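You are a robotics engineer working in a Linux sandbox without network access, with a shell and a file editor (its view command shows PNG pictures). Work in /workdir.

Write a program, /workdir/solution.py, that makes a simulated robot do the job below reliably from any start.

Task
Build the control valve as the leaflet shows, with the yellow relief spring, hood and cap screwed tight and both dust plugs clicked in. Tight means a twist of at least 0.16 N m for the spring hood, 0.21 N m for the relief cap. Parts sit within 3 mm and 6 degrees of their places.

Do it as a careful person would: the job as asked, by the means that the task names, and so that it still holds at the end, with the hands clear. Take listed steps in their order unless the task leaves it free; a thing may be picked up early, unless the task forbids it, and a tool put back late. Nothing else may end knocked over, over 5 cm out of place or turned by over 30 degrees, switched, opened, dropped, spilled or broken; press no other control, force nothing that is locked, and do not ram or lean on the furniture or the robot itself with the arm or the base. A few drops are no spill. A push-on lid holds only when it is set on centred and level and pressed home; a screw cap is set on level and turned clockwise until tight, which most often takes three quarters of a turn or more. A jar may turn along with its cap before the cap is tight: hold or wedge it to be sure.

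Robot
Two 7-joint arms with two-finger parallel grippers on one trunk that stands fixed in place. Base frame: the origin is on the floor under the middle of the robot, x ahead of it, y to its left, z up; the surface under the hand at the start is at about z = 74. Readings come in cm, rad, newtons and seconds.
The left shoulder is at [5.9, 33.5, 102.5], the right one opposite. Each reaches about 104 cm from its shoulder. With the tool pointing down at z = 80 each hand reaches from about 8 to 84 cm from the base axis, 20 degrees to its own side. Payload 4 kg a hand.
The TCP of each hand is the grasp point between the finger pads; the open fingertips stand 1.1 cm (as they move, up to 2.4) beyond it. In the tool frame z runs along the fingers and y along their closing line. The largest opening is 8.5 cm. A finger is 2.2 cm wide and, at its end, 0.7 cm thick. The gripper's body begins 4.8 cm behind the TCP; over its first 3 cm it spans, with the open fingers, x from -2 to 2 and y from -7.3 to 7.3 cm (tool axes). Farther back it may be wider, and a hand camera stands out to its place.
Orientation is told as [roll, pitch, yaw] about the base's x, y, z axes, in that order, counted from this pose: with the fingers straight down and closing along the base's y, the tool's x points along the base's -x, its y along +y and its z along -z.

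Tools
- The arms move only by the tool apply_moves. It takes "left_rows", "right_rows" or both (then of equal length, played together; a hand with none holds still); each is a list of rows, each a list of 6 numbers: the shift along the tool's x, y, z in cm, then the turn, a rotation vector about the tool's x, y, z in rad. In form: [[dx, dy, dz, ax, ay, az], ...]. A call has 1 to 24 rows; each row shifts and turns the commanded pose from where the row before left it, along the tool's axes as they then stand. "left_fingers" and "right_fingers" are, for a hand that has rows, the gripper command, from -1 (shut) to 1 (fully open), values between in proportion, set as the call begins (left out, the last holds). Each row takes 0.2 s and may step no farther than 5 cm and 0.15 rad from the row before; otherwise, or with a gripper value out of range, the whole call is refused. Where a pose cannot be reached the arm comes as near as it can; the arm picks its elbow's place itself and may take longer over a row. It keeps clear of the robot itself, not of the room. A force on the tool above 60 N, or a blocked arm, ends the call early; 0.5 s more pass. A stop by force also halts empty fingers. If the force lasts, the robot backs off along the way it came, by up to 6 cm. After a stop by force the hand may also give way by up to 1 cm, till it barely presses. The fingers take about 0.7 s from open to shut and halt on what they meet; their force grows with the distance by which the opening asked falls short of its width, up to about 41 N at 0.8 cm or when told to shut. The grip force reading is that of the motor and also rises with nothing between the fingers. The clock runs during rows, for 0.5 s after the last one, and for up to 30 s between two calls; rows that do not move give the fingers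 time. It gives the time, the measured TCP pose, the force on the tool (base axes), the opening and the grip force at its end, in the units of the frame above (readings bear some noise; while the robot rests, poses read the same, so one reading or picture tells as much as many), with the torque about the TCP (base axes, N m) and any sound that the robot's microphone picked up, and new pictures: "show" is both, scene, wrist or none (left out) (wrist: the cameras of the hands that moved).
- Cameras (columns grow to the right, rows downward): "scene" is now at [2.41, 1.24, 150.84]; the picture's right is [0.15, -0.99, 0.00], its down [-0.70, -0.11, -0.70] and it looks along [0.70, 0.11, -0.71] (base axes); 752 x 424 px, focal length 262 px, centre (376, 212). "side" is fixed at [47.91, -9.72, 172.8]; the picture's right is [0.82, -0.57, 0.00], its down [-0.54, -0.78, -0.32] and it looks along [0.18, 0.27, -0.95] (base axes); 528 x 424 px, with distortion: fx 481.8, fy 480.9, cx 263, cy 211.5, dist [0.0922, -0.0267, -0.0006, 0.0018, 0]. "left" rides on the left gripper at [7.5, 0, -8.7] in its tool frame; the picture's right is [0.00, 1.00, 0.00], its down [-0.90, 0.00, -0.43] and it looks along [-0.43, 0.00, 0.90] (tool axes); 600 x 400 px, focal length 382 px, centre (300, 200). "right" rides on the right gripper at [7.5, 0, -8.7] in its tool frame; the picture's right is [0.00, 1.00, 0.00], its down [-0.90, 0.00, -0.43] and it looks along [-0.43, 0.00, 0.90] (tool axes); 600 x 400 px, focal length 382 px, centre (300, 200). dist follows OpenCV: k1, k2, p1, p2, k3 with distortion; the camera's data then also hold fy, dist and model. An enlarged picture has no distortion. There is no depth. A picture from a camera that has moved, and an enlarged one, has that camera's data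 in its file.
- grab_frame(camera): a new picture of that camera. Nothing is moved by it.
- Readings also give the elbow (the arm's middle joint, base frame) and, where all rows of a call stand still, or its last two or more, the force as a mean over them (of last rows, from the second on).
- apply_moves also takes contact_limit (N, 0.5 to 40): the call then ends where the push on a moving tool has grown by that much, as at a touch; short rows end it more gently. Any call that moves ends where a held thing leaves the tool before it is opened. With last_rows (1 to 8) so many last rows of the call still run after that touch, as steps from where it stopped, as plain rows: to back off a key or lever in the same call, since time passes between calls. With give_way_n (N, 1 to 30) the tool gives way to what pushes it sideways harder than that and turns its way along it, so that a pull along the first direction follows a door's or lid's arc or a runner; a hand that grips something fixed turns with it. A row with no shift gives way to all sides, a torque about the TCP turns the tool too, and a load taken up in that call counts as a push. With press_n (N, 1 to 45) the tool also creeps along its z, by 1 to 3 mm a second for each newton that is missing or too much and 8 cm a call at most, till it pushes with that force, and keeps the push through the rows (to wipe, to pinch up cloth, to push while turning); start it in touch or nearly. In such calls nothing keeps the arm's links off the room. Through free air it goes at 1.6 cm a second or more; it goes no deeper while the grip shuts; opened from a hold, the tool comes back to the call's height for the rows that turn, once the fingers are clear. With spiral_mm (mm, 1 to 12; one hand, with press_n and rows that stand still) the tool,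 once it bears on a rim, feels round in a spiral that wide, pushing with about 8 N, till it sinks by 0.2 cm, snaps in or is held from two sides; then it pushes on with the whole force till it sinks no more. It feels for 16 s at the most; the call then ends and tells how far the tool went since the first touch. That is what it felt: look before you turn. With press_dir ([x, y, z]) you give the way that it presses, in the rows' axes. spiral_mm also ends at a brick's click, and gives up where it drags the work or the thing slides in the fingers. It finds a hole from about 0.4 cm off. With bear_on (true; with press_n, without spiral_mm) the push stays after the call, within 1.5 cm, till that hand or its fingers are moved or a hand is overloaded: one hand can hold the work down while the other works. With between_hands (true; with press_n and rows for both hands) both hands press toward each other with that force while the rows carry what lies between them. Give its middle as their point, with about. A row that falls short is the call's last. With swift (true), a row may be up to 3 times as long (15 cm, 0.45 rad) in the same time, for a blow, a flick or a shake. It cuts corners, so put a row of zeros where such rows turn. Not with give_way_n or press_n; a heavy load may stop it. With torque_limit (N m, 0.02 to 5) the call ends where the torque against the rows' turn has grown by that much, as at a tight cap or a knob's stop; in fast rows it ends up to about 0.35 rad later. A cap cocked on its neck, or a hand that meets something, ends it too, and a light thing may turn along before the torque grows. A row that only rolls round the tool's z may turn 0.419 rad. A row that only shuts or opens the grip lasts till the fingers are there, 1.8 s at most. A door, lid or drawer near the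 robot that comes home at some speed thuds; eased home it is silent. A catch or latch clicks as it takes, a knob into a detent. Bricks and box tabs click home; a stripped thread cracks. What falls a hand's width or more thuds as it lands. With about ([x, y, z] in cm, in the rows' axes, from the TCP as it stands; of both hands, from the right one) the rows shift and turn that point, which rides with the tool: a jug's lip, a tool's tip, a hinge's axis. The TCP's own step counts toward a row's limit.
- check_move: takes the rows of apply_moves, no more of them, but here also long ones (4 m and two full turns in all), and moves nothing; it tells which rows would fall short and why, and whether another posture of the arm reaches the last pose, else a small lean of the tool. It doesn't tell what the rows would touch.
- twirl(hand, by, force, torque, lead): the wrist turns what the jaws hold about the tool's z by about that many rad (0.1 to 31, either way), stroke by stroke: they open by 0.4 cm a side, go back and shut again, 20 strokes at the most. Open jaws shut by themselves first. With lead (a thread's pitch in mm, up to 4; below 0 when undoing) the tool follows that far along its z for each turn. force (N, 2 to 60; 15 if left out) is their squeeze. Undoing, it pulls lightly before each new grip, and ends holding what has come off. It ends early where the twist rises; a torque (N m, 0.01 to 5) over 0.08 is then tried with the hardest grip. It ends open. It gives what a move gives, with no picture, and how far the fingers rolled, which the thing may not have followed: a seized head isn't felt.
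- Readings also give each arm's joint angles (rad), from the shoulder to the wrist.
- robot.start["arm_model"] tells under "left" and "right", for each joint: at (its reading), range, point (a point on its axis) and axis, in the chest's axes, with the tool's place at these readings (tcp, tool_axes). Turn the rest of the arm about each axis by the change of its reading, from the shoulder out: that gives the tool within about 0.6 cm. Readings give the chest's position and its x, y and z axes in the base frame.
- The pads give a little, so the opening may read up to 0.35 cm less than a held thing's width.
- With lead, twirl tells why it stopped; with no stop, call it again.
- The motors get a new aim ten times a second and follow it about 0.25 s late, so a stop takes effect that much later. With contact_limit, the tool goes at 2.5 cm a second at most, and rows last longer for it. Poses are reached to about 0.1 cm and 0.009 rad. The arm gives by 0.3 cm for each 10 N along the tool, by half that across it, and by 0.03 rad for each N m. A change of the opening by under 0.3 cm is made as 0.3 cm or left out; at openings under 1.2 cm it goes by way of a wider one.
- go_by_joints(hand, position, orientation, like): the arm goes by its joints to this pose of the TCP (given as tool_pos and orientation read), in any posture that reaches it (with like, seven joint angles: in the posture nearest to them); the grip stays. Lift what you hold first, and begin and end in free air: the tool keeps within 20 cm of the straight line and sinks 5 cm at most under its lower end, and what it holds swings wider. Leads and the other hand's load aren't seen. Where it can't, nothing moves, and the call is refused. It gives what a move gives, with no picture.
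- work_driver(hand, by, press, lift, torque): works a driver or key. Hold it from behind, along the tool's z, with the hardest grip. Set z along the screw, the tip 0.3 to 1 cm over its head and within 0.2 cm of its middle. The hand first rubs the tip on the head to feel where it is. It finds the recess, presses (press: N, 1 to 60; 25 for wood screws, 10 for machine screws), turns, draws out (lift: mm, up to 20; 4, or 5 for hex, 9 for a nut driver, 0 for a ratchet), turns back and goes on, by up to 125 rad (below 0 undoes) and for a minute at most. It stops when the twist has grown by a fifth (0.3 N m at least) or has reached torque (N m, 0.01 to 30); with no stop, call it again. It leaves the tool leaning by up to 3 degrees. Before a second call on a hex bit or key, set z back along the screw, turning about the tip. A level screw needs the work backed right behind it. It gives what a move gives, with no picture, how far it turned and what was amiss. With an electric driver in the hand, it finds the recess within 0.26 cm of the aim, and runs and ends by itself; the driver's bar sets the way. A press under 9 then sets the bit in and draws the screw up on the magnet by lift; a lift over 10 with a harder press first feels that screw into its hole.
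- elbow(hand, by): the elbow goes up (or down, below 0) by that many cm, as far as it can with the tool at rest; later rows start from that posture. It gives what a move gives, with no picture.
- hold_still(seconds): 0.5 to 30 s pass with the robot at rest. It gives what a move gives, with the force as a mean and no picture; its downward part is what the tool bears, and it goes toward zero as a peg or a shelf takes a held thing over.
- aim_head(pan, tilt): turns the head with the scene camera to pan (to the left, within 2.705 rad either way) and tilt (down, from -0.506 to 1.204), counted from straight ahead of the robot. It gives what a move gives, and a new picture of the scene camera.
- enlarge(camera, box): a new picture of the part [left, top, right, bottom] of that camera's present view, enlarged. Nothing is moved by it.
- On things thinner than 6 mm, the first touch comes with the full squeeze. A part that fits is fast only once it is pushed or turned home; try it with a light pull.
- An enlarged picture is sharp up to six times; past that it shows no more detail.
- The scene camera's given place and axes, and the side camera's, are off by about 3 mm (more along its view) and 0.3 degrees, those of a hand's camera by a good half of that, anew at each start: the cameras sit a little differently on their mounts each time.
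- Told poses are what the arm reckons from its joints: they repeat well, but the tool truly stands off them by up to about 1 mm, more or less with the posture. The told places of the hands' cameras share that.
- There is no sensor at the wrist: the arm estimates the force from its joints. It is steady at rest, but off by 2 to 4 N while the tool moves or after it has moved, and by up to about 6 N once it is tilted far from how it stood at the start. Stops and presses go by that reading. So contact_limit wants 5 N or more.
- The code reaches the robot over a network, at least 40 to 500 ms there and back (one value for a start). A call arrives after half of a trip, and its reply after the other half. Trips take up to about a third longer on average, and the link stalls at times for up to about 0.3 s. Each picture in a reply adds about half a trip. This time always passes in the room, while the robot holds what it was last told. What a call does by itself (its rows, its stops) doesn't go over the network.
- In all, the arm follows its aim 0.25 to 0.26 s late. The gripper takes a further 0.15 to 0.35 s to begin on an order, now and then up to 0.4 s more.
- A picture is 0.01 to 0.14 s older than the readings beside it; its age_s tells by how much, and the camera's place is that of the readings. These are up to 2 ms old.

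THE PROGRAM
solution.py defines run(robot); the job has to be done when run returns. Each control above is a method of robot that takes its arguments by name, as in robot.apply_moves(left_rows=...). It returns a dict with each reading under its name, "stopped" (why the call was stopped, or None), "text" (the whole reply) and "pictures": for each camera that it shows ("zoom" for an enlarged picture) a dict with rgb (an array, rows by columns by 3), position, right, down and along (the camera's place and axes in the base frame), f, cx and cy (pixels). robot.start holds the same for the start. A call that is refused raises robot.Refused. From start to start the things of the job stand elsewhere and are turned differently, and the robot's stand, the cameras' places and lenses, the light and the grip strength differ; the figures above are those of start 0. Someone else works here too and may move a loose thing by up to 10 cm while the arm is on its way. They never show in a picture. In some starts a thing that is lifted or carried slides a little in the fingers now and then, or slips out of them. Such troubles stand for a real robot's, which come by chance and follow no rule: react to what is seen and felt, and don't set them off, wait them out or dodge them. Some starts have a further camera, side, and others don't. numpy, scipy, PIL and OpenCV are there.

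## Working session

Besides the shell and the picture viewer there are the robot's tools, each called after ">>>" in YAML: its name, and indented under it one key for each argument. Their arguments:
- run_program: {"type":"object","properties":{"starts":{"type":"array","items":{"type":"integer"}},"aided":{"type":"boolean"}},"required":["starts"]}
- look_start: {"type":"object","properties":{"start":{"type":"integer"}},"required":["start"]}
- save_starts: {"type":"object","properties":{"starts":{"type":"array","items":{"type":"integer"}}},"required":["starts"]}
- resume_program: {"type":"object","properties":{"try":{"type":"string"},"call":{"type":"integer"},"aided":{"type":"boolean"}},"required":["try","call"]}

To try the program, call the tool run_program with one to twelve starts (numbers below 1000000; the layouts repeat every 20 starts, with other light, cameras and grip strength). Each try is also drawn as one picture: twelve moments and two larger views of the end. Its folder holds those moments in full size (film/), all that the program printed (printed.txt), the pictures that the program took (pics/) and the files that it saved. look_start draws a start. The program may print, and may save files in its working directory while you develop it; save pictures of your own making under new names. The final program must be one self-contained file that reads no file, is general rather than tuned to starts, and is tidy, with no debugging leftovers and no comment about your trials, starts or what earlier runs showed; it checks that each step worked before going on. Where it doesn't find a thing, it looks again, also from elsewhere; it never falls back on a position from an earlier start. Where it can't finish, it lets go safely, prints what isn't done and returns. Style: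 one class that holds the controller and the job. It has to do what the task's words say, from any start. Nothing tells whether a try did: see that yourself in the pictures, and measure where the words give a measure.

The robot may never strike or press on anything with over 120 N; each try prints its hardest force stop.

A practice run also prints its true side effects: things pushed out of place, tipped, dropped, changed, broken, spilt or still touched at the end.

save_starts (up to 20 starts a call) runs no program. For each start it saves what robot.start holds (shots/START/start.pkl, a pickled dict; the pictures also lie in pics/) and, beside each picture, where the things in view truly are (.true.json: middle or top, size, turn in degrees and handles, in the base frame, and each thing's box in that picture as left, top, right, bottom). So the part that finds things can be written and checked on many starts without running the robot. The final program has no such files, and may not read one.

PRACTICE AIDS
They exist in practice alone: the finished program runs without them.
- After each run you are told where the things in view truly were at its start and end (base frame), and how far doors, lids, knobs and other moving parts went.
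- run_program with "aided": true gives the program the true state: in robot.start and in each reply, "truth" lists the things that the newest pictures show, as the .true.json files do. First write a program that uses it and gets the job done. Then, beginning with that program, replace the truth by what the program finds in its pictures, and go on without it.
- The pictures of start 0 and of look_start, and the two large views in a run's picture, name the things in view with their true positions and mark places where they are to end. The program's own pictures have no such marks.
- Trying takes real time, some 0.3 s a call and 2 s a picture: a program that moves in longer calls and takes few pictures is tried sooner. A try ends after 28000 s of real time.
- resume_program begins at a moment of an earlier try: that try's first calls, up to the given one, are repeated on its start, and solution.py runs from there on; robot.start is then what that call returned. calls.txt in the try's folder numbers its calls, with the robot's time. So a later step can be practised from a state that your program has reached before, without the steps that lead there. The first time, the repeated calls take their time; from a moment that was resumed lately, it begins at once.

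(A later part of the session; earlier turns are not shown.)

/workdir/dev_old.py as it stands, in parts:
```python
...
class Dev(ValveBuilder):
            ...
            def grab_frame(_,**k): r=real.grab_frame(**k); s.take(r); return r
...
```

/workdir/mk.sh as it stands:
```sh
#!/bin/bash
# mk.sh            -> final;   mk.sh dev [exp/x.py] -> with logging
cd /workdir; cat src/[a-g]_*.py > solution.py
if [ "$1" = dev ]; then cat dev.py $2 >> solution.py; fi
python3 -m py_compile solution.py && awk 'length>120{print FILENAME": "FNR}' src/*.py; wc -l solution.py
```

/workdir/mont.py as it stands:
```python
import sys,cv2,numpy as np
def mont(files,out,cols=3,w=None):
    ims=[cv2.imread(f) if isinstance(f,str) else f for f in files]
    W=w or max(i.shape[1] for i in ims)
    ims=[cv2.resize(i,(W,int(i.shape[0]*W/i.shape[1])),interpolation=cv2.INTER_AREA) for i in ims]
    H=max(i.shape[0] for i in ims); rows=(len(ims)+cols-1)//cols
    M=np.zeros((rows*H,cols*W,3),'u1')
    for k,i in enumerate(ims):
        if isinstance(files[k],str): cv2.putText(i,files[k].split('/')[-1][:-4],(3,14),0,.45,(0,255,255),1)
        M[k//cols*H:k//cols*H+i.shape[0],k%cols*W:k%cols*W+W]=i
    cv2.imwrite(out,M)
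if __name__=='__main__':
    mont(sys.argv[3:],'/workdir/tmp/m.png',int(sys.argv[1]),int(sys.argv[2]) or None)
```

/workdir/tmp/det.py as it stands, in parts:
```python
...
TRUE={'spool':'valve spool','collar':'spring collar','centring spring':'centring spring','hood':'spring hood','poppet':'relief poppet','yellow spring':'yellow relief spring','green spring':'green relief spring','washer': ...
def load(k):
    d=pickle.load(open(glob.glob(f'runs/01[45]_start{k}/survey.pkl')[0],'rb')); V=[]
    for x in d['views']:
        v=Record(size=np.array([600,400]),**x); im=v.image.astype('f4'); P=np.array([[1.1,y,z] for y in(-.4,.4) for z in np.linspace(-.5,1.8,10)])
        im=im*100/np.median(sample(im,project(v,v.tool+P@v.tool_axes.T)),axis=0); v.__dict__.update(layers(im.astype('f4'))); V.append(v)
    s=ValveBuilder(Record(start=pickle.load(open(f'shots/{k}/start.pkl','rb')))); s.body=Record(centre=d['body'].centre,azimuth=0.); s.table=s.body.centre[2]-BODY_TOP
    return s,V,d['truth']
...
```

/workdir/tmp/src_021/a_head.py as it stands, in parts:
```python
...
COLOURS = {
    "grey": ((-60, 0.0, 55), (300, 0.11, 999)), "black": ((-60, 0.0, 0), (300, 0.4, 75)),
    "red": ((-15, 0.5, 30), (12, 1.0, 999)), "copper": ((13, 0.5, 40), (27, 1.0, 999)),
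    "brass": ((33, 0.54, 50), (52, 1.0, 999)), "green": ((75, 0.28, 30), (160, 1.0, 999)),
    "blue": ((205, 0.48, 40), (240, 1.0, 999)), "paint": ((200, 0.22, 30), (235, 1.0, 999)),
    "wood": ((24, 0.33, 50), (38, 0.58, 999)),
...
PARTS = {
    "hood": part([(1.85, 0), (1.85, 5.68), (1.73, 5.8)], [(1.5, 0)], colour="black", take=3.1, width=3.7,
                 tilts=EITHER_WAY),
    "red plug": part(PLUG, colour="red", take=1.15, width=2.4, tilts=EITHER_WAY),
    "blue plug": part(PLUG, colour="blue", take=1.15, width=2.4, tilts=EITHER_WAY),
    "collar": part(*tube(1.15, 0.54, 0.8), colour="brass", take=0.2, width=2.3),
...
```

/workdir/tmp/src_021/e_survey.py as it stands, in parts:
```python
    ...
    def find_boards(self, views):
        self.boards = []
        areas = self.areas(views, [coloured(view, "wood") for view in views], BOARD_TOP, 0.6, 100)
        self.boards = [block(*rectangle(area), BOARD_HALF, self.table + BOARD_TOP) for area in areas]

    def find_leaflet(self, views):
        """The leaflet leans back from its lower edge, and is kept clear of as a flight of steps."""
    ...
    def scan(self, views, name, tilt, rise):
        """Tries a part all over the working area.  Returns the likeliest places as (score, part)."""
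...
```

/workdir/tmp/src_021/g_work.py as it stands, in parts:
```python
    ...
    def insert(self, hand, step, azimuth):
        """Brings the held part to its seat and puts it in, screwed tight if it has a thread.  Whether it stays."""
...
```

```bash
cd /workdir && for s in 1 2 4 5 6 7 9 10 11; do echo "--- $s"; grep -E "TRUTH|SURVEY|SET DOWN|POSTURE|picked False|lowered .* False|neigh|reach|FAILED|CRASH|blocked|sighted .* None|left the" runs/021_start$s/log.txt | tail -n +4 | cut -c1-190; done
```

```text
--- 1
[208]  lowered centring spring False [-0.16,0.07,2.74] [9.9,-9.4,5.5]
[225]  lowered centring spring False [-0.18,-0.05,2.83] [0.5,0.8,3.0]
[254]  lowered centring spring False [-0.34,0.13,2.76] [9.4,-9.1,4.8]
[256]  SET DOWN centring spring
--- 2
[110]   TRUTH MOVED relief poppet [77.8,5.7,76.1] -> [77.7,5.7,78.3] tilt 0
[112]  SET DOWN poppet
[112]   TRUTH MOVED relief poppet [77.7,5.7,78.3] -> [55.9,0.0,89.0] tilt 0
[115]   TRUTH MOVED relief poppet [55.9,0.0,89.0] -> [56.0,0.0,78.6] tilt 0
[117]   TRUTH MOVED relief poppet [56.0,0.0,78.6] -> [55.9,0.0,77.3] tilt 0
[118]   TRUTH MOVED relief poppet [55.9,0.0,77.3] -> [56.0,0.0,76.1] tilt 0
--- 4
[688]   TRUTH MOVED relief cap [56.1,-18.1,78.2] -> [58.8,-21.2,78.2] tilt 0
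[689]  picked False 4.25 [-0.24,0.65,-0.56,1.92,0.27,0.32,0.41]
[693] SURVEY cap
--- 5
--- 6
--- 7
[1118]     ! stopped in row 4 (right hand): the held thing left the tool
[1120]  picked False 3.60 [0.05,1.07,-0.64,0.93,0.25,1.01,0.87]
[1120] SURVEY blue plug
[1190]     ! stopped in row 1 (right hand): the held thing left the tool
[1192]  picked False 3.60 [0.14,1.01,-0.33,0.97,-0.08,0.96,1.05]
[1209]  picked False 3.60 [0.16,0.97,-0.31,1.04,-0.07,0.89,0.91]
[1226]  picked False 3.60 [0.14,1.02,-0.37,0.96,-0.04,0.96,1.03]
--- 9
[114]   TRUTH MOVED relief poppet [73.5,-6.3,77.1] -> [73.4,-6.3,79.3] tilt 1
[116]  SET DOWN poppet
[116]   TRUTH MOVED relief poppet [73.4,-6.3,79.3] -> [55.9,5.1,89.3] tilt 0
[120]   TRUTH MOVED relief poppet [55.9,5.1,89.3] -> [55.8,5.1,78.5] tilt 0
[122]   TRUTH MOVED relief poppet [55.8,5.1,78.5] -> [55.8,5.0,77.3] tilt 1
[122]   TRUTH MOVED relief poppet [55.8,5.0,77.3] -> [55.9,5.0,76.1] tilt 1
[178]  picked False 3.47 [0.39,0.78,0.39,1.6,-0.01,0.59,-0.91]
[182] SURVEY collar
[332]     ! stopped in row 5 (left hand): the held thing left the tool
[345]  sighted v74 collar None q 0.00 E[0.07,-0.03,1.25] t0
[345] SURVEY collar
--- 10
--- 11
[606]     ! stopped in row 15 (right hand): the held thing left the tool heard: thud
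[614]  sighted v64 yellow spring None q 0.00 E[-19.9,-8.45,-8.65] t90
[614] SURVEY yellow spring
[694]  SET DOWN yellow spring
```

```bash
cd /workdir && sed -n '/STEP 2/,/STEP 3/p' runs/021_start1/log.txt | cut -c1-200; echo ---7; sed -n '/STEP 10/,$p' runs/021_start7/log.txt | grep -v "find green" | cut -c1-200; echo ---9;  sed -n '/STEP 1 /,/STEP 2/p;/STEP 3 /,/STEP 4/p' runs/021_start9/log.txt | grep -v "  find [^c]\|find ca\|find ce" | cut -c1-200; echo ---11; sed -n '/STEP 6/,/STEP 7/p' runs/021_start11/log.txt | grep -v "  find [^y]" | cut -c1-200
```

```text
[158] == STEP 2 centring spring call 102 cpu 16
[160]    rest v38 <centring spring [73.57,32.62,76.51] a0 t0> 0.90 [-0.02,0.04,0.0] E[-0.07,0.08,-0.06] t0
[160]  pick <centring spring [73.57,32.62,76.51] a0 t0> left cost 10.33 pitch 0.41 from <centring spring [73.57,32.62,76.51] a68 t0> to <centring spring [71.07,8.09,83.31] a-22 t0>
[168]    rest v40 <centring spring [73.57,32.64,76.51] a0 t0> 0.86 [0.0,0.02,0.0] E[0.03,0.09,-0.06] t0
[175]  picked True 1.63 [0.3,1.02,0.27,1.03,0.2,1.02,-1.44]
[180]    body v41 0.97 [0.0,0.01,0.0] [71.06,4.92,81.51]
[189]     ! stopped in row 13 (left hand): the force on the tool changed by as much as was asked; the 
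[208]    press 11 [-0.21,0.12,-0.02] tip 3.31
[208]  lowered centring spring False [-0.16,0.07,2.74] [9.9,-9.4,5.5]
[218]     ! stopped in row 4 (left hand): the force on the tool changed by as much as was asked; the c
[225]     ! stopped in row 2 (left hand): it sank and bears again, or is held from two sides
[225]    press 11 [-0.7,0.08,-2.47] tip 3.39
[225]  lowered centring spring False [-0.18,-0.05,2.83] [0.5,0.8,3.0]
[235]     ! stopped in row 13 (left hand): the force on the tool changed by as much as was asked; the 
[254]    press 11 [-0.24,0.12,-0.06] tip 3.33
[254]  lowered centring spring False [-0.34,0.13,2.76] [9.4,-9.1,4.8]
[256]  SET DOWN centring spring
[262]     ! stopped in row 6 (left hand): the force on the tool changed by as much as was asked; the c
[266]    rest v42 <centring spring [56.73,4.88,74.11] a-22 t0> 0.94 [0.67,-0.04,0.0] E[-0.03,0.0,-0.06] t0
[266]  pick <centring spring [56.73,4.88,74.11] a-22 t0> right cost 7.73 pitch 0.33 from <centring spring [56.73,4.88,74.11] a38 t0> to <centring spring [71.07,8.1,83.31] a38 t0>
[277]    rest v44 <centring spring [56.82,5.03,74.11] a-22 t0> 0.86 [0.09,0.15,0.0] E[-0.17,-0.03,-0.06] t0
[285]  picked True 1.67 [0.44,0.86,-0.35,1.52,0.54,0.51,-0.41]
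[288]    body v45 0.97 [0.06,0.03,0.0] [71.12,4.95,81.51]
[296]  lowered centring spring True [0.04,0.1,1.83] [0.0,0.1,1.4]
[299]    body v46 0.88 [-0.01,0.01,0.0] [71.1,4.96,81.51]
[299]  sighted v46 centring spring 0.15 q 0.93 E[-0.04,-0.01,-0.06] t0
[299] == STEP 3 collar call 165 cpu 19
---7
[1046] == STEP 10 blue plug call 535 cpu 29
[1051]    rest v88 <blue plug [73.75,-24.72,76.36] a0 t0> 0.94 [-0.02,0.01,0.0] E[-0.05,0.03,-0.01] t0
[1051]  pick <blue plug [73.75,-24.72,76.36] a0 t0> right cost 1.84 pitch 0.33 from <blue plug [73.75,-24.72,76.36] a7 t0> to <blue plug [70.94,-2.74,81.16] a82 t0>
[1057]    rest v90 <blue plug [73.75,-24.69,76.36] a0 t0> 0.89 [-0.01,0.04,0.0] E[-0.05,-0.01,-0.01] t0
[1064]  picked True 2.37 [-0.01,0.89,-0.25,1.31,0.31,0.64,-0.21]
[1069]    body v91 0.99 [0.12,-0.1,0.0] [71.05,4.93,81.36]
[1072]    held v92 blue plug 0.77 [-0.0,-0.0,0.1] 1.25 model E[0.07,0.0,0.04] t0 fit E[0.05,0.0,-0.07] t0
[1092]    press 25 [-0.09,-0.13,-0.31] tip 0.75
[1092]  lowered blue plug True [-0.05,-0.02,-0.42] [6.5,5.2,8.4]
[1100]    press 45 [0.17,0.13,-0.79] tip 1.34
[1104]    body v93 0.91 [-0.03,0.03,0.0] [71.02,4.97,81.36]
[1104]  sighted v93 blue plug 0.66 q 0.82 E[0.05,0.02,0.39] t7
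[1106]    rest v94 <blue plug [71.1,-2.81,81.12] a83 t0> 0.86 [0.04,0.02,0.0] E[0.0,0.01,-0.27] t7
[1106]  pick <blue plug [71.1,-2.81,81.12] a83 t0> right cost 3.02 pitch 0.41 from <blue plug [71.1,-2.81,81.12] a75 t0> to <blue plug [71.06,-2.84,81.16] a75 t0>
[1112]    rest v96 <blue plug [71.22,-2.68,81.12] a83 t0> 0.81 [0.12,0.13,0.0] E[-0.14,0.09,-0.27] t7
[1118]     ! stopped in row 4 (right hand): the held thing left the tool
[1120]  picked False 3.60 [0.05,1.07,-0.64,0.93,0.25,1.01,0.87]
[1120] SURVEY blue plug
[1170]    rest v115 <blue plug [70.8,-2.93,81.36] a0 t0> 0.68 [-0.26,0.14,0.0] E[0.21,0.03,-0.31] t11
[1170]   find blue plug <blue plug [70.8,-2.93,81.36] a0 t0> E[0.21,0.03,-0.31] t11 ((0.38 0.11) (0.20 0.11) (0.32 0.09)) 2s
[1170]   boards ([58.36,23.54,-0.35] [77.07,-18.93,0.02]) leaflet ()
[1172]    rest v116 <blue plug [70.79,-2.89,81.36] a0 t0> 0.62 [-0.01,0.04,0.0] E[0.24,0.01,-0.31] t11
[1175]    rest v117 <blue plug [70.93,-2.72,81.36] a0 t0> 0.60 [0.14,0.17,0.0] E[0.2,-0.21,-0.31] t11
[1175]  pick <blue plug [70.93,-2.72,81.36] a0 t0> right cost 2.33 pitch 0.41 from <blue plug [70.93,-2.72,81.36] a75 t0> to <blue plug [71.06,-2.84,81.16] a75 t0>
[1185]    rest v119 <blue plug [71.06,-2.99,81.36] a0 t0> 0.69 [0.13,-0.27,0.0] E[-0.02,0.06,-0.31] t11
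[1190]     ! stopped in row 1 (right hand): the held thing left the tool
[1192]  picked False 3.60 [0.14,1.01,-0.33,0.97,-0.08,0.96,1.05]
[1196]    rest v120 <blue plug [70.86,-3.11,81.36] a0 t0> 0.79 [-0.2,-0.12,0.0] E[0.22,0.13,-0.41] t8
[1196]  pick <blue plug [70.86,-3.11,81.36] a0 t0> right cost 2.14 pitch 0.41 from <blue plug [70.86,-3.11,81.36] a68 t0> to <blue plug [71.06,-2.84,81.16] a75 t0>
[1201]    rest v122 <blue plug [71.01,-2.91,81.36] a0 t0> 0.77 [0.15,0.2,0.0] E[0.01,0.02,-0.41] t8
[1209]  picked False 3.60 [0.16,0.97,-0.31,1.04,-0.07,0.89,0.91]
[1213]    rest v123 <blue plug [71.11,-3.03,81.36] a0 t0> 0.86 [0.1,-0.12,0.0] E[0.05,0.12,-0.31] t10
[1213]  pick <blue plug [71.11,-3.03,81.36] a0 t0> right cost 2.23 pitch 0.41 from <blue plug [71.11,-3.03,81.36] a75 t0> to <blue plug [71.06,-2.84,81.16] a75 t0>
[1220]    rest v125 <blue plug [71.26,-2.89,81.36] a0 t0> 0.76 [0.15,0.14,0.0] E[-0.05,0.15,-0.31] t10
[1226]  picked False 3.60 [0.14,1.02,-0.37,0.96,-0.04,0.96,1.03]
[1231]    rest v126 <blue plug [70.82,-3.09,81.36] a0 t0> 0.76 [-0.44,-0.2,0.0] E[0.24,0.1,-0.41] t7
[1231]  pick <blue plug [70.82,-3.09,81.36] a0 t0> right cost 2.14 pitch 0.41 from <blue plug [70.82,-3.09,81.36] a68 t0> to <blue plug [71.06,-2.84,81.16] a75 t0>
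[1236]    rest v128 <blue plug [70.99,-2.91,81.36] a0 t0> 0.75 [0.17,0.18,0.0] E[0.01,-0.0,-0.41] t7
[1243]  picked True 2.37 [0.15,0.96,-0.35,1.02,-0.04,0.92,0.88]
[1244]    body v129 0.98 [-0.01,-0.0,0.0] [71.05,4.93,81.36]
[1247]    held v130 blue plug 0.81 [0.09,0.0,-0.39] -6.50 model E[-0.0,0.06,-0.41] t8 fit E[0.02,0.06,-0.02] t8
[1264]     ! stopped in row 2 (right hand): it sank and bears again, or is held from two sides
[1264]    press 25 [-0.25,-0.18,-0.47] tip 1.02
[1264]  lowered blue plug True [-0.06,-0.08,-0.51] [1.5,-1.4,-0.7]
[1272]     !  heard: snap
[1272]    press 45 [0.18,0.18,-1.09] tip 1.00
[1275]    body v131 0.97 [-0.02,0.02,0.0] [71.02,4.95,81.36]
[1275]  sighted v131 blue plug 0.05 q 0.93 E[-0.04,0.06,-0.01] t0
[1278] END 11
---9
[168] == STEP 1 collar call 100 cpu 16
[171]    rest v35 <collar [64.14,32.78,76.45] a0 t0> 0.93 [-0.03,0.06,0.0] E[0.16,-0.07,-0.05] t0
[171]  pick <collar [64.14,32.78,76.45] a0 t0> left cost 11.02 pitch 0.33 from <collar [64.14,32.78,76.45] a45 t0> to <collar [70.91,8.25,82.45] a-22 t0>
[178]    rest v37 <collar [64.14,32.78,76.45] a0 t0> 0.00 [0.0,0.0,0.0] E[0.06,-0.17,-0.05] t0
[178]  picked False 3.47 [0.39,0.78,0.39,1.6,-0.01,0.59,-0.91]
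[182]    rest v38 <collar [64.14,32.78,76.45] a0 t0> 0.00 [0.0,0.0,0.0] E[0.16,-0.07,-0.05] t0
[182] SURVEY collar
[228]   find collar <collar [65.41,27.57,76.45] a0 t0> E[0.19,-0.27,-0.05] t0 ((0.52 0.50) (0.27 0.26)) 3s
[228]   find collar <collar [70.91,30.57,76.45] a0 t0> E[0.29,0.03,-0.05] t0 ((0.50 0.33) (0.27 0.22)) 3s
[242]    rest v57 <cap [71.84,-21.09,76.45] a-6 t0> 0.90 [-0.07,-0.15,0.0] E[0.06,-0.02,-0.1] t0
[246]    rest v58 <poppet [55.77,5.02,74.05] a0 t0> 0.82 [-0.14,-0.04,0.0] E[0.01,-0.04,-0.05] t0
[246]   boards ([75.17,-21.16,-0.11] [67.45,33.74,0.22]) leaflet [96.71,8.25,-0.3,10.0,11.9]
[251]    rest v59 <collar [65.4,27.42,76.45] a0 t0> 0.96 [-0.0,-0.15,0.0] E[0.21,-0.1,-0.05] t0
[251]  pick <collar [65.4,27.42,76.45] a0 t0> left cost 10.60 pitch 0.25 from <collar [65.4,27.42,76.45] a-7 t0> to <collar [70.91,8.25,82.45] a-22 t0>
[256]    rest v60 <collar [65.58,27.43,76.45] a0 t0> 0.68 [0.18,0.01,0.0] E[0.04,-0.12,-0.05] t0
[264]  picked True 2.27 [0.05,0.77,-0.05,1.55,0.03,0.58,0.02]
[267]    body v61 0.98 [0.04,0.01,0.0] [70.95,5.07,81.45]
[270]    held v62 collar 0.89 [-0.11,0.0,-0.28] 1.60 model E[0.05,-0.03,-0.08] t0 fit E[0.14,-0.03,0.2] t0
[275]  lowered collar True [0.08,-0.04,1.02] [-1.2,-1.8,1.7]
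[279]    body v63 0.92 [-0.02,0.11,0.0] [70.93,5.18,81.45]
[279]  sighted v63 collar -0.01 q 0.93 E[0.07,-0.03,-0.05] t0
[279] == STEP 2 centring spring call 174 cpu 33
[313] == STEP 3 collar call 195 cpu 34
[316]    rest v69 <collar [71.02,30.65,76.45] a0 t0> 0.94 [0.04,-0.01,0.0] E[0.18,-0.05,-0.05] t0
[316]  pick <collar [71.02,30.65,76.45] a0 t0> left cost 7.80 pitch 0.33 from <collar [71.02,30.65,76.45] a-60 t0> to <collar [70.94,8.25,85.65] a-15 t0>
[324]    rest v71 <collar [71.16,30.6,76.45] a0 t0> 0.95 [0.14,-0.05,0.0] E[0.02,0.04,-0.05] t0
[330]  picked True 2.21 [-0.32,0.98,-0.44,1.19,0.09,0.87,1.08]
[332]     ! stopped in row 5 (left hand): the held thing left the tool
[337]    body v72 0.94 [-0.06,0.03,0.0] [70.88,5.1,81.45]
[341]    body v73 0.91 [-0.03,0.07,0.0] [70.92,5.14,81.45]
[345]    body v74 0.92 [-0.09,-0.01,0.0] [70.86,5.06,81.45]
[345]  sighted v74 collar None q 0.00 E[0.07,-0.03,1.25] t0
[345] SURVEY collar
[390]   find collar <collar [69.94,30.32,76.45] a0 t0> E[0.26,-0.02,-0.05] t0 ((0.54 0.30) (0.28 0.23)) 3s
[401]    rest v93 <cap [71.83,-21.09,76.45] a-6 t0> 0.93 [-0.12,0.09,0.0] E[0.07,-0.02,-0.1] t0
[404]    rest v94 <poppet [55.78,5.06,74.05] a0 t0> 0.77 [0.09,-0.01,0.0] E[-0.02,-0.05,-0.05] t0
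[404]   boards ([67.44,33.72,0.23] [75.21,-21.2,-0.12]) leaflet [96.62,7.87,-0.3,10.0,12.3]
[410]    rest v95 <collar [70.04,30.34,76.45] a0 t0> 0.92 [0.1,0.02,0.0] E[0.16,-0.03,-0.05] t0
[410]  pick <collar [70.04,30.34,76.45] a0 t0> left cost 7.61 pitch 0.33 from <collar [70.04,30.34,76.45] a45 t0> to <collar [70.94,8.25,85.65] a-15 t0>
[417]    rest v97 <collar [70.18,30.33,76.45] a0 t0> 0.90 [0.14,-0.01,0.0] E[-0.01,-0.03,-0.05] t0
[426]  picked True 2.27 [0.47,0.92,0.56,1.35,-0.25,0.75,-0.77]
[430]    body v98 0.97 [0.0,0.04,0.0] [70.95,5.11,81.45]
[433]    held v99 collar 0.96 [-0.04,0.0,-0.21] 1.50 model E[0.11,-0.05,-0.03] t0 fit E[0.13,-0.05,0.19] t0
[436]  lowered collar True [-0.03,-0.02,4.21] [-0.9,-1.4,0.6]
[440]    body v100 0.91 [-0.06,-0.01,0.0] [70.89,5.1,81.45]
[440]  sighted v100 collar -0.02 q 0.97 E[0.08,-0.06,-0.05] t0
[440] == STEP 4 hood call 286 cpu 47
---11
[585] == STEP 6 yellow spring call 298 cpu 22
[589]    rest v59 <yellow spring [77.7,-26.22,76.39] a0 t0> 0.97 [-0.16,0.04,0.0] E[0.09,-0.09,0.05] t0
[589]  pick <yellow spring [77.7,-26.22,76.39] a0 t0> right cost 9.14 pitch 0.33 from <yellow spring [77.7,-26.22,76.39] a-15 t0> to <yellow spring [70.96,1.82,81.69] a38 t0>
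[595]    rest v61 <yellow spring [77.78,-26.23,76.39] a0 t0> 0.93 [0.08,-0.01,0.0] E[0.04,-0.07,0.05] t0
[602]  picked True 1.12 [0.1,0.98,-0.12,1.08,0.32,0.82,-0.6]
[606]     ! stopped in row 15 (right hand): the held thing left the tool heard: thud
[609]    body v62 0.95 [-0.02,0.02,0.0] [70.94,5.03,81.39]
[611]    body v63 0.90 [-0.02,-0.03,0.0] [70.95,4.98,81.39]
[614]    body v64 0.96 [-0.08,0.05,0.0] [70.88,5.06,81.39]
[614]  sighted v64 yellow spring None q 0.00 E[-19.9,-8.45,-8.65] t90
[614] SURVEY yellow spring
[670]    rest v83 <yellow spring [55.97,-15.59,74.54] a18 t90> 0.69 [-0.11,-0.15,0.0] E[0.15,-0.02,-0.04] t90
[670]   find yellow spring <yellow spring [55.97,-15.59,74.54] a18 t90> E[0.15,-0.02,-0.04] t90 ((0.09 0.05) (0.39 0.08)) 2s
[670]   boards ([67.89,30.14,-0.19] [74.3,-20.29,-0.04]) leaflet [89.46,12.26,-0.01,10.0,20.63]
[673]    rest v84 <yellow spring [55.99,-15.56,74.54] a18 t90> 0.74 [0.03,0.03,0.0] E[0.11,-0.03,-0.04] t90
[673]  pick <yellow spring [55.99,-15.56,74.54] a18 t90> right cost 13.65 pitch -0.67 from <yellow spring [58.77,-14.66,74.54] a18 t-90> to <yellow spring [55.96,5.0,73.99] a-53 t0>
[680]    rest v86 <yellow spring [56.03,-15.53,74.54] a18 t90> 0.58 [0.04,0.03,0.0] E[0.07,-0.04,-0.04] t90
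[690]     ! stopped in row 8 (right hand): the force on the tool changed by as much as was asked; the 
[694]  picked True 1.12 [0.58,0.9,0.3,2.39,0.1,-1.02,-0.29]
[694]  SET DOWN yellow spring
[707]     ! stopped in row 16 (right hand): the force on the tool changed by as much as was asked; the
[715]    rest v87 <yellow spring [55.9,5.06,73.99] a-53 t0> 0.96 [-0.06,0.06,0.0] E[-0.04,-0.05,0.05] t0
[715]  pick <yellow spring [55.9,5.06,73.99] a-53 t0> right cost 7.34 pitch 0.33 from <yellow spring [55.9,5.06,73.99] a38 t0> to <yellow spring [70.96,1.82,81.69] a38 t0>
[720]    rest v89 <yellow spring [55.91,5.11,73.99] a-53 t0> 0.98 [0.0,0.05,0.0] E[-0.07,-0.08,0.05] t0
[728]  picked True 1.08 [0.75,0.8,0.18,1.56,-0.29,0.46,0.24]
[731]    body v90 0.99 [-0.01,0.0,0.0] [70.95,5.01,81.39]
[738]  lowered yellow spring True [0.03,0.01,0.27] [2.4,0.8,0.1]
[742]    body v91 0.94 [-0.02,-0.01,0.0] [70.93,5.0,81.39]
[742]  sighted v91 yellow spring -0.18 q 0.95 E[0.03,-0.05,-0.05] t0
[742] == STEP 7 washer call 407 cpu 32
```

```bash
cd /workdir && python3 mont.py 3 480 runs/021_start8/v055.jpg runs/021_start8/v057.jpg runs/021_start8/v058.jpg runs/021_start3/v067.jpg runs/021_start3/v069.jpg runs/021_start3/v071.jpg
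```

```text
(no output)
```

View /workdir/tmp/m.png

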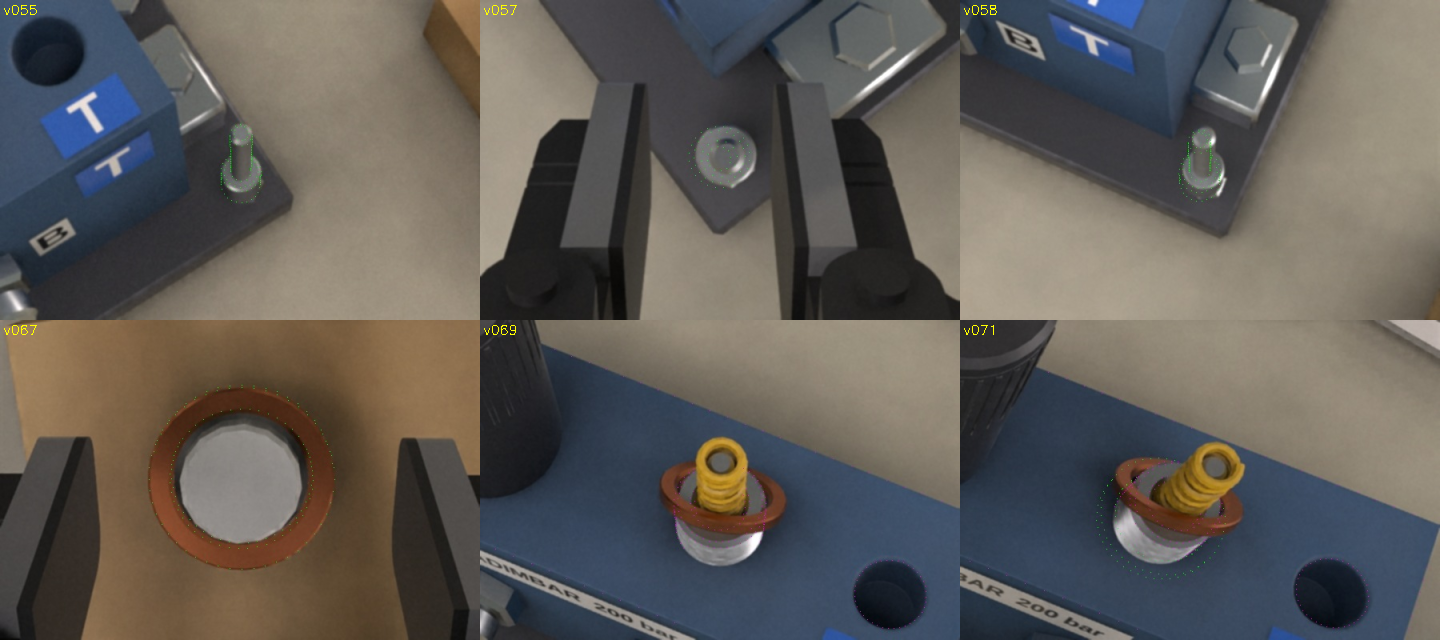

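```bash
cd /workdir && awk '$0~/ (67[0-9]|68[0-9])\./' runs/021_start3/calls.txt | cut -c1-250 | head -30; head -3 runs/021_start3/calls.txt | cut -c1-200; for s in 0 1 2 3 4 5 6 7 9 10 11; do grep -A6 "pick <washer" runs/021_start$s/log.txt | grep "body" | head -1 | awk -v s=$s '{print "runs/021_start" s "/v0" substr($3,2) ".jpg"}'; done | sed 's/v0\([0-9][0-9][0-9]\)/v\1/' > tmp/l.txt; cat tmp/l.txt | tr '\n' ' '; python3 - <<'E'
import cv2,numpy as np
fs=open('/workdir/tmp/l.txt').read().split()
ims=[]
for f in fs:
    im=cv2.imread('/workdir/'+f)[170:370,170:430]; im=cv2.resize(im,None,fx=1.4,fy=1.4,interpolation=cv2.INTER_CUBIC); cv2.putText(im,f[9:-4],(2,14),0,.5,(0,255,255)); ims.append(im)
while len(ims)%4: ims.append(0*ims[0])
cv2.imwrite('/workdir/tmp/m.png',np.vstack([np.hstack(ims[i:i+4]) for i in range(0,len(ims),4)]))
E
```

```text
333 670.8 s apply_moves
334 672.0 s apply_moves
335 673.3 s apply_moves
336 675.0 s apply_moves
337 678.1 s apply_moves
338 678.3 s grab_frame
339 679.9 s apply_moves
340 681.4 s apply_moves
341 682.9 s apply_moves
342 684.3 s apply_moves
343 685.6 s apply_moves
344 688.1 s apply_moves
345 688.3 s enlarge
1 7.7 s go_by_joints
2 9.2 s apply_moves
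3 9.4 s grab_frame
runs/021_start0/v068.jpg runs/021_start1/v072.jpg runs/021_start2/v071.jpg runs/021_start3/v068.jpg runs/021_start4/v068.jpg runs/021_start5/v070.jpg runs/021_start6/v069.jpg runs/021_start7/v068.jpg runs/021_start9/v120.jpg runs/021_start10/v068.jpg runs/021_start11/v095.jpg 
```

View /workdir/tmp/m.png

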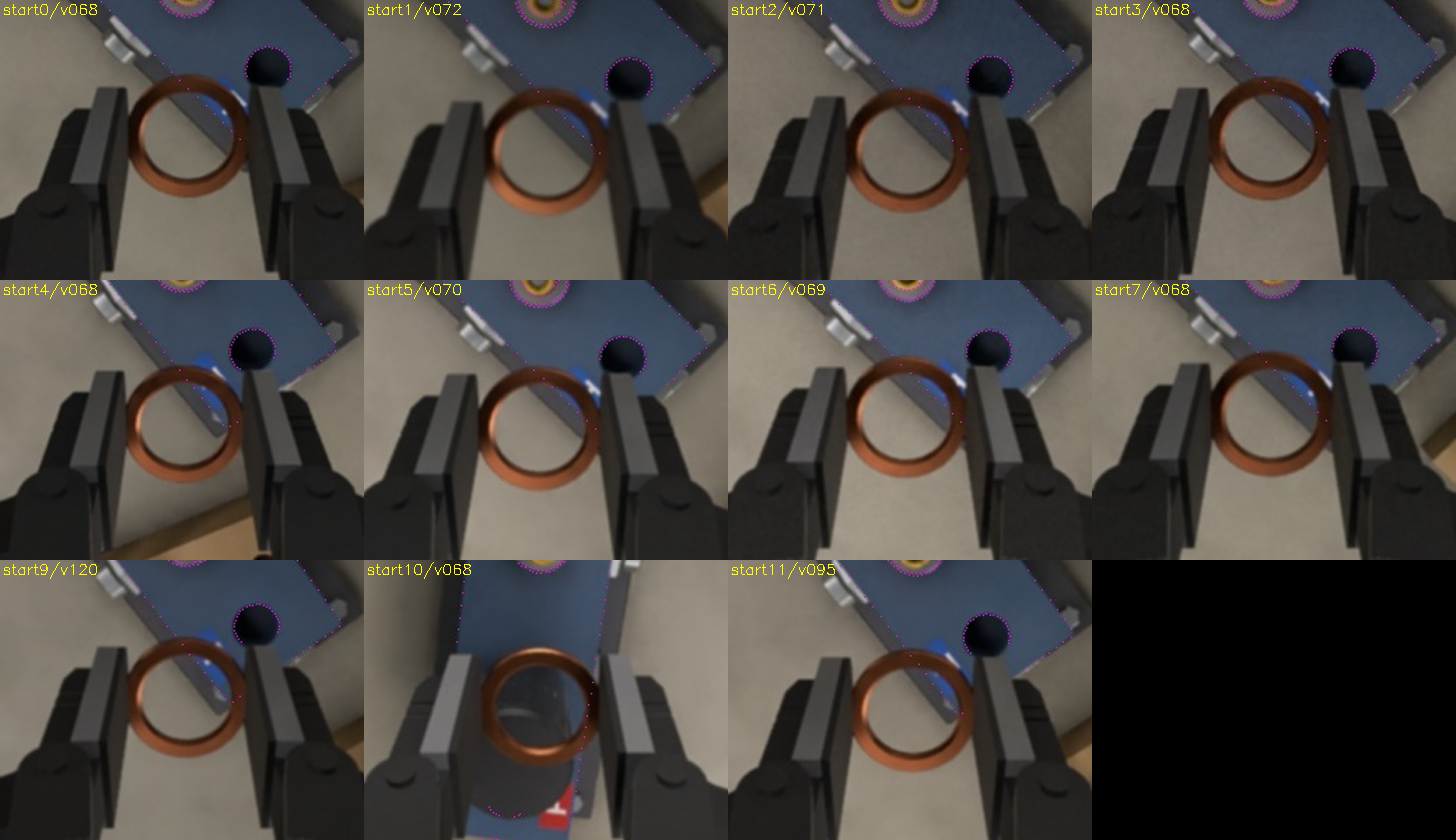

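```bash
cd /workdir && cat > exp/w1.py <<'E'
def run(robot):
    print(robot.start['text'])
    print([(t['name'],t['centre'],t['tilt']) for t in robot.start.get('truth',[])])
    r=robot.grab_frame(camera='right'); cv2.imwrite('a.png',r['pictures']['right']['rgb'][...,::-1])
    print([(t['name'],t['centre'],t['tilt']) for t in r.get('truth',[])])
    r=robot.hold_still(seconds=.5); print(r['right_width'],r['right_gripper_force'])
E
./mk.sh dev exp/w1.py
```

```text
1417 solution.py
```

>>> resume_program:
  try: "021_start3"
  call: 342
  aided: true

```text
start 3: the program ran to its end; ended at 686 s after 2 calls; force stops 0; side effects: cv relief is still touched; picture: runs/022_start3/film.png
truly, at the start (base frame, cm): valve spool middle [71.9, 21.8, 80.0], turned -57.0 degrees; spring collar middle [66.0, 18.0, 76.8], turned -57.0 degrees; centring spring middle [68.9, 26.4, 77.6], turned -57.0 degrees; spring collar middle [63.0, 22.6, 76.8], turned -57.0 degrees; relief poppet middle [70.2, -9.7, 76.1], turned -106.0 degrees; yellow relief spring middle [74.3, -36.0, 77.9], turned -112.0 degrees; copper washer middle [71.9, -23.1, 77.3], turned -112.0 degrees; spring hood middle [65.1, 30.6, 79.3], turned -57.0 degrees; relief cap middle [69.9, -28.2, 78.2], turned -112.0 degrees; red dust plug middle [59.9, 27.2, 77.3], turned -57.0 degrees; blue dust plug middle [67.8, -33.3, 77.3], turned -112.0 degrees; spool parts board middle [65.7, 24.3, 75.8], turned -57.0 degrees; relief parts board middle [72.8, -29.5, 75.9], turned -112.0 degrees; green relief spring middle [76.3, -30.9, 77.9], turned -112.0 degrees
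truly, at the end (base frame, cm): valve spool middle [76.0, 3.2, 81.1], turned -74.0 degrees; spring collar middle [76.0, 3.2, 82.8], turned -65.0 degrees; centring spring middle [76.1, 3.1, 84.4], turned -87.0 degrees; spring collar middle [76.0, 3.2, 86.0], turned -87.0 degrees; relief poppet middle [76.0, -3.2, 82.3], turned -90.0 degrees; yellow relief spring middle [76.0, -3.2, 83.1], turned -68.0 degrees; copper washer middle [76.3, -3.2, 82.4], turned -95.0 degrees; spring hood middle [76.0, 3.2, 84.3], turned -78.0 degrees; relief cap middle [69.9, -28.2, 78.2], turned -112.0 degrees; red dust plug middle [59.9, 27.2, 77.3], turned -57.0 degrees; blue dust plug middle [67.8, -33.3, 77.3], turned -112.0 degrees; leaflet middle [101.0, -3.9, 87.3], turned -101.0 degrees; relief parts board middle [72.8, -29.5, 75.9], turned -112.0 degrees; green relief spring middle [76.3, -30.9, 77.9], turned -112.0 degrees; spool parts board middle [65.7, 24.3, 75.8], turned -57.0 degrees
t: 684.3
left_tool_pos: [46.06, 33.93, 102.07]
left_orientation: [-0.002, 0.438, 3.142]
left_wrist_force: [2.7, 1.6, -1.0]
left_moment: [-0.29, 0.21, -0.08]
left_width: 4.88
left_gripper_force: 0.2
left_joint angles: [-0.742, -0.007, -0.689, 2.054, -0.042, 0.654, 0.08]
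left_elbow: [5.02, 32.99, 144.59]
right_tool_pos: [75.87, -3.48, 87.2]
right_orientation: [0.0, 0.333, -2.351]
right_wrist_force: [-1.6, 0.5, 3.0]
right_moment: [-0.15, -0.12, -0.2]
right_width: 0.0
right_gripper_force: 31.0
right_joint angles: [0.173, 1.089, -0.541, 0.768, 0.393, 1.052, 0.278]
right_elbow: [42.7, -27.19, 122.27]
right joints allow a turn about the tool's z of: [3.665, -2.967]
chest position: [-0.01, 0.02, 102.48]
chest axes: [[1.0, 0.0, 0.0], [0.0, 1.0, 0.0], [0.0, 0.0, 1.0]]
head pan, tilt: [0.061, 0.808]
stopped in row 3 (right hand): the force on the tool changed by as much as was asked; the commanded pose now lies on the row's line, as far along as the tool got
[('valve spool', [76.0, 3.2, 81.1], 0), ('spring collar', [76.0, 3.2, 82.8], 0), ('centring spring', [76.1, 3.1, 84.4], 0), ('spring collar', [76.0, 3.2, 86.0], 0), ('relief poppet', [76.0, -3.2, 82.3], 0), ('yellow relief spring', [76.0, -3.2, 83.1], 0), ('copper washer', [76.3, -3.2, 82.4], 37), ('spring hood', [76.0, 3.2, 84.3], 0), ('relief cap', [69.9, -28.2, 78.2], 0), ('red dust plug', [59.9, 27.2, 77.3], 0), ('blue dust plug', [67.8, -33.3, 77.3], 0), ('leaflet', [101.0, -3.9, 87.3], 0), ('relief parts board', [72.8, -29.5, 75.9], 0), ('green relief spring', [76.3, -30.9, 77.9], 0), ('spool parts board', [65.7, 24.3, 75.8], 0)]
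[('valve spool', [76.0, 3.2, 81.1], 0), ('spring collar', [76.0, 3.2, 82.8], 0), ('centring spring', [76.1, 3.1, 84.4], 0), ('spring collar', [76.0, 3.2, 86.0], 0), ('relief poppet', [76.0, -3.2, 82.3], 0), ('yellow relief spring', [76.0, -3.2, 83.1], 0), ('copper washer', [76.3, -3.2, 82.4], 37), ('spring hood', [76.0, 3.2, 84.3], 0), ('relief cap', [69.9, -28.2, 78.2], 0), ('red dust plug', [59.9, 27.2, 77.3], 0), ('blue dust plug', [67.8, -33.3, 77.3], 0), ('leaflet', [101.0, -3.9, 87.3], 0), ('relief parts board', [72.8, -29.5, 75.9], 0), ('green relief spring', [76.3, -30.9, 77.9], 0), ('spool parts board', [65.7, 24.3, 75.8], 0)]
0.0 30.5
```

```bash
cd /workdir
python3 - <<'E'
import cv2,numpy as np
out=[]
for f in ('021_start8/v055','021_start8/v057','021_start8/v058','021_start0/v055','021_start9/v026','021_start5/v026'):
    im=cv2.imread(f'runs/{f}.jpg'); h=cv2.cvtColor(cv2.GaussianBlur(im.astype('f4'),(0,0),1),cv2.COLOR_BGR2HSV)
    m=((h[...,1]<.11)&(h[...,2]>55)); m2=((h[...,1]<.11)&(h[...,2]>80))
    o=np.dstack([m2*255,m*255,0*m]).astype('u1'); out.append(np.vstack([cv2.resize(im,(300,200)),cv2.resize(o,(300,200))]))
cv2.imwrite('tmp/m.png',np.hstack(out[:5]))
E
cat tmp/det.py; grep -h "rest.*poppet" runs/021*/log.txt | awk '{print $9}' | sort | tr '\n' ' '; echo;  grep -h "rest.*<spool" runs/021*/log.txt | awk '{print $8}' | sort | tr '\n' ' '
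```

```text
import sys,glob,pickle,time; sys.path.insert(0,'.')
exec(''.join(open(f).read() for f in sorted(glob.glob('src/[a-e]_*.py'))))
TRUE={'spool':'valve spool','collar':'spring collar','centring spring':'centring spring','hood':'spring hood','poppet':'relief poppet','yellow spring':'yellow relief spring','green spring':'green relief spring','washer':'copper washer','cap':'relief cap','red plug':'red dust plug','blue plug':'blue dust plug'}
def load(k):
    d=pickle.load(open(glob.glob(f'runs/01[45]_start{k}/survey.pkl')[0],'rb')); V=[]
    for x in d['views']:
        v=Record(size=np.array([600,400]),**x); im=v.image.astype('f4'); P=np.array([[1.1,y,z] for y in(-.4,.4) for z in np.linspace(-.5,1.8,10)])
        im=im*100/np.median(sample(im,project(v,v.tool+P@v.tool_axes.T)),axis=0); v.__dict__.update(layers(im.astype('f4'))); V.append(v)
    s=ValveBuilder(Record(start=pickle.load(open(f'shots/{k}/start.pkl','rb')))); s.body=Record(centre=d['body'].centre,azimuth=0.); s.table=s.body.centre[2]-BODY_TOP
    return s,V,d['truth']
if __name__=='__main__':
  for k in map(int,sys.argv[1:]):
    s,V,T=load(k); V=V[2:]; t0=time.time()
    s.find_boards(V); s.find_leaflet(V)
    out=[]
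    for b in s.boards:
        t=min(T['spool parts board']+T['relief parts board'],key=lambda t:np.hypot(t['centre'][0]-b[0],t['centre'][1]-b[1]))
        out.append(f"B{b[0]-t['centre'][0]:.1f},{b[1]-t['centre'][1]:.1f},{np.degrees(b[2])-t['yaw']-90:.0f}")
    if s.leaflet: l=s.leaflet[0]; out.append(f'L{l[0]-10*np.cos(l[2]):.0f},{l[1]-10*np.sin(l[2]):.0f},{np.degrees(l[2]):.0f},w{2*l[4]:.0f}')
    for name,p in PARTS.items():
        F=sorted([f for r in p.rises for f in s.scan(V,name,0.,r)],key=lambda f:-f[0])
        tr=[np.r_[t['centre'][:2],t['foot_top_z'][0]] for t in T[TRUE[name]]]
        good=[max([f for f in F if np.linalg.norm(f[1].foot-t)<.6],key=lambda f:f[0],default=(0,None)) for t in tr]
        bad=max([f[0] for f in F if min(np.linalg.norm((f[1].foot-t)[:2]) for t in tr)>1.2],default=0)
        near=max([f[0] for f in F if any(np.linalg.norm((f[1].foot-t)[:2])<1.2 and abs(f[1].foot[2]-t[2])>.6 for t in tr)],default=0)
        out.append(f"{name[:3]} {min(g[0] for g in good)*100:.0f}/{bad*100:.0f}"+(f'/{near*100:.0f}' if near else ''))
        s.loose+=[g[1] for g in good if g[1]]
    print(k,*out,f'{time.time()-t0:.0f}s',flush=True)
[-0.0,-0.0,0.0] [-0.0,-0.04,0.0] [-0.0,0.01,0.0] [-0.01,-0.0,0.0] [-0.01,-0.02,0.0] [-0.02,-0.02,0.0] [-0.02,-0.03,0.0] [-0.02,-0.05,0.0] [-0.02,-0.09,0.0] [-0.02,0.0,0.0] [-0.02,0.29,0.0] [-0.03,-0.01,0.0] [-0.03,-0.01,0.0] [-0.03,-0.14,0.0] [-0.03,0.03,0.0] [-0.04,-0.06,0.0] [-0.04,-0.07,0.0] [-0.04,0.03,0.0] [-0.05,-0.07,0.0] [-0.06,0.05,0.0] [-0.07,0.05,0.0] [-0.09,-0.07,0.0] [-0.1,0.04,0.0] [-0.1,0.13,0.0] [-0.11,0.09,0.0] [-0.13,0.06,0.0] [-0.14,-0.04,0.0] [0.0,-0.01,0.0] [0.0,0.0,0.0] [0.0,0.0,0.0] [0.0,0.0,0.0] [0.0,0.0,0.0] [0.0,0.0,0.0] [0.0,0.0,0.0] [0.0,0.0,0.0] [0.0,0.0,0.0] [0.0,0.0,0.0] [0.0,0.0,0.0] [0.0,0.0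,0.0] [0.01,-0.0,0.0] [0.01,0.01,0.0] [0.01,0.04,0.0] [0.02,0.01,0.0] [0.02,0.01,0.0] [0.02,0.02,0.0] [0.02,0.03,0.0] [0.04,-0.04,0.0] [0.04,-0.05,0.0] [0.06,0.0,0.0] [0.07,-0.09,0.0] [0.09,-0.01,0.0] [0.09,-0.03,0.0] [0.09,0.09,0.0] [0.1,-0.02,0.0] [0.1,0.01,0.0] [0.13,-0.1,0.0] [0.15,0.03,0.0] [0.16,-0.1,0.0] 
0.82 0.83 0.88 0.88 0.88 0.89 0.89 0.90 0.90 0.91 0.91 0.91 0.91 0.91 0.93 0.93 0.93 0.93 0.93 0.93 0.93 0.93 0.94 0.94 0.94 0.94 0.95 0.95 0.96 0.96 0.96 0.96 0.96 0.97 0.99 0.99 
```

View /workdir/tmp/m.png

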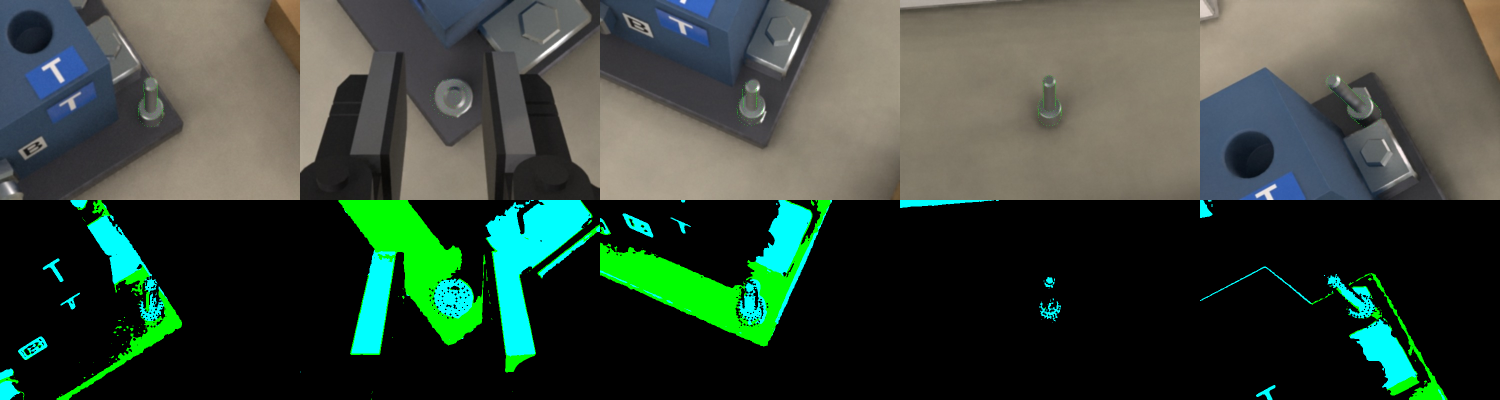

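```bash
cd /workdir && export OMP_NUM_THREADS=1 && cat > tmp/det5.py <<'E'
import sys; sys.path.insert(0,'tmp')
exec(open('tmp/det.py').read().split("if __name__")[0])
for k in map(int,sys.argv[1:]):
    s,V,T=load(k); V=V[2:]
    COLOURS['grey']=((-60,0,55),(300,.11,999)); s.find_boards(V); s.find_leaflet(V); out=[]
    for name in('spool','poppet'):
      for lo,sat in((55,.11),(70,.11),(78,.11),(78,.13)):
        COLOURS['grey']=((-60,0,lo),(300,sat,999))
        F=s.scan(V,name,0.,PARTS[name].rises[0]); t=T[TRUE[name]][0]; t=np.r_[t['centre'][:2],t['foot_top_z'][0]]
        g=max([f[0] for f in F if np.linalg.norm(f[1].foot-t)<.6],default=0); b=max([f[0] for f in F if np.linalg.norm((f[1].foot-t)[:2])>1.2],default=0)
        out.append(f'{g*100:3.0f}/{b*100:2.0f}')
      out.append('|')
    print(k,*out,flush=True)
E
python3 tmp/det5.py 0 1 2 3 4 5 6 7 8 9 > tmp/o1 & python3 tmp/det5.py 10 11 12 13 14 15 16 17 18 19 > tmp/o2; wait; cat tmp/o1 tmp/o2; grep -h "rest.*poppet" runs/021*/log.txt | awk '{print $8}' | sort | tr '\n' ' '
```

```text
0  37/26  38/28  38/28  38/28 |  29/21  29/26  29/26  33/26 |
1  40/31  40/28  40/28  40/28 |  26/30  26/32  25/32  27/32 |
2  38/30  38/30  38/30  38/28 |  22/18  22/22  19/23  20/22 |
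3  35/27  35/27  35/27  35/27 |  24/21  27/22  27/22  27/22 |
4  36/35  37/35  37/35  37/33 |  22/20  22/26  22/26  22/26 |
5  40/29  40/29  40/30  40/29 |  30/22  30/25  28/25  32/24 |
6  35/28  35/31  35/31  35/28 |  29/21  28/24  24/24  28/24 |
7  31/26  31/26  31/26  31/26 |  29/24  28/24  26/24  27/24 |
8  35/30  35/30  35/30  35/30 |  33/21  32/23  32/23  32/23 |
9  35/25  35/28  35/28  35/28 |  23/20  26/23  18/23  18/23 |
10  38/26  38/29  38/29  38/28 |  27/23  24/27  22/27  30/27 |
11  42/27  42/27  42/26  42/26 |  18/28  16/28  13/28  16/28 |
12  41/31  41/32  41/32  41/32 |  24/15  24/25  24/26  24/25 |
13  36/28  36/29  36/29  36/28 |  17/23  17/23  10/24  15/23 |
14  30/29  30/29  30/29  30/29 |  21/27  20/27  17/27  20/27 |
15  35/36  35/36  35/36  35/36 |  17/24  17/24  17/24  16/24 |
16  42/28  42/28  42/28  42/27 |  16/16  20/22  23/22  23/23 |
17  34/26  34/28  34/28  34/29 |  29/25  28/28  27/27  29/28 |
18  33/23  33/26  33/26  33/26 |  25/22  25/25  24/25  26/24 |
19  41/36  41/38  41/37  41/38 |  24/24  21/24  19/24  19/24 |
0.05 0.17 0.18 0.19 0.19 0.19 0.21 0.23 0.26 0.31 0.45 0.57 0.59 0.60 0.65 0.65 0.66 0.68 0.70 0.72 0.72 0.74 0.74 0.74 0.74 0.75 0.75 0.75 0.75 0.76 0.76 0.76 0.77 0.78 0.78 0.78 0.79 0.79 0.79 0.79 0.80 0.80 0.80 0.81 0.81 0.81 0.82 0.82 0.83 0.83 0.83 0.83 0.84 0.84 0.85 0.86 0.86 0.88 
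```

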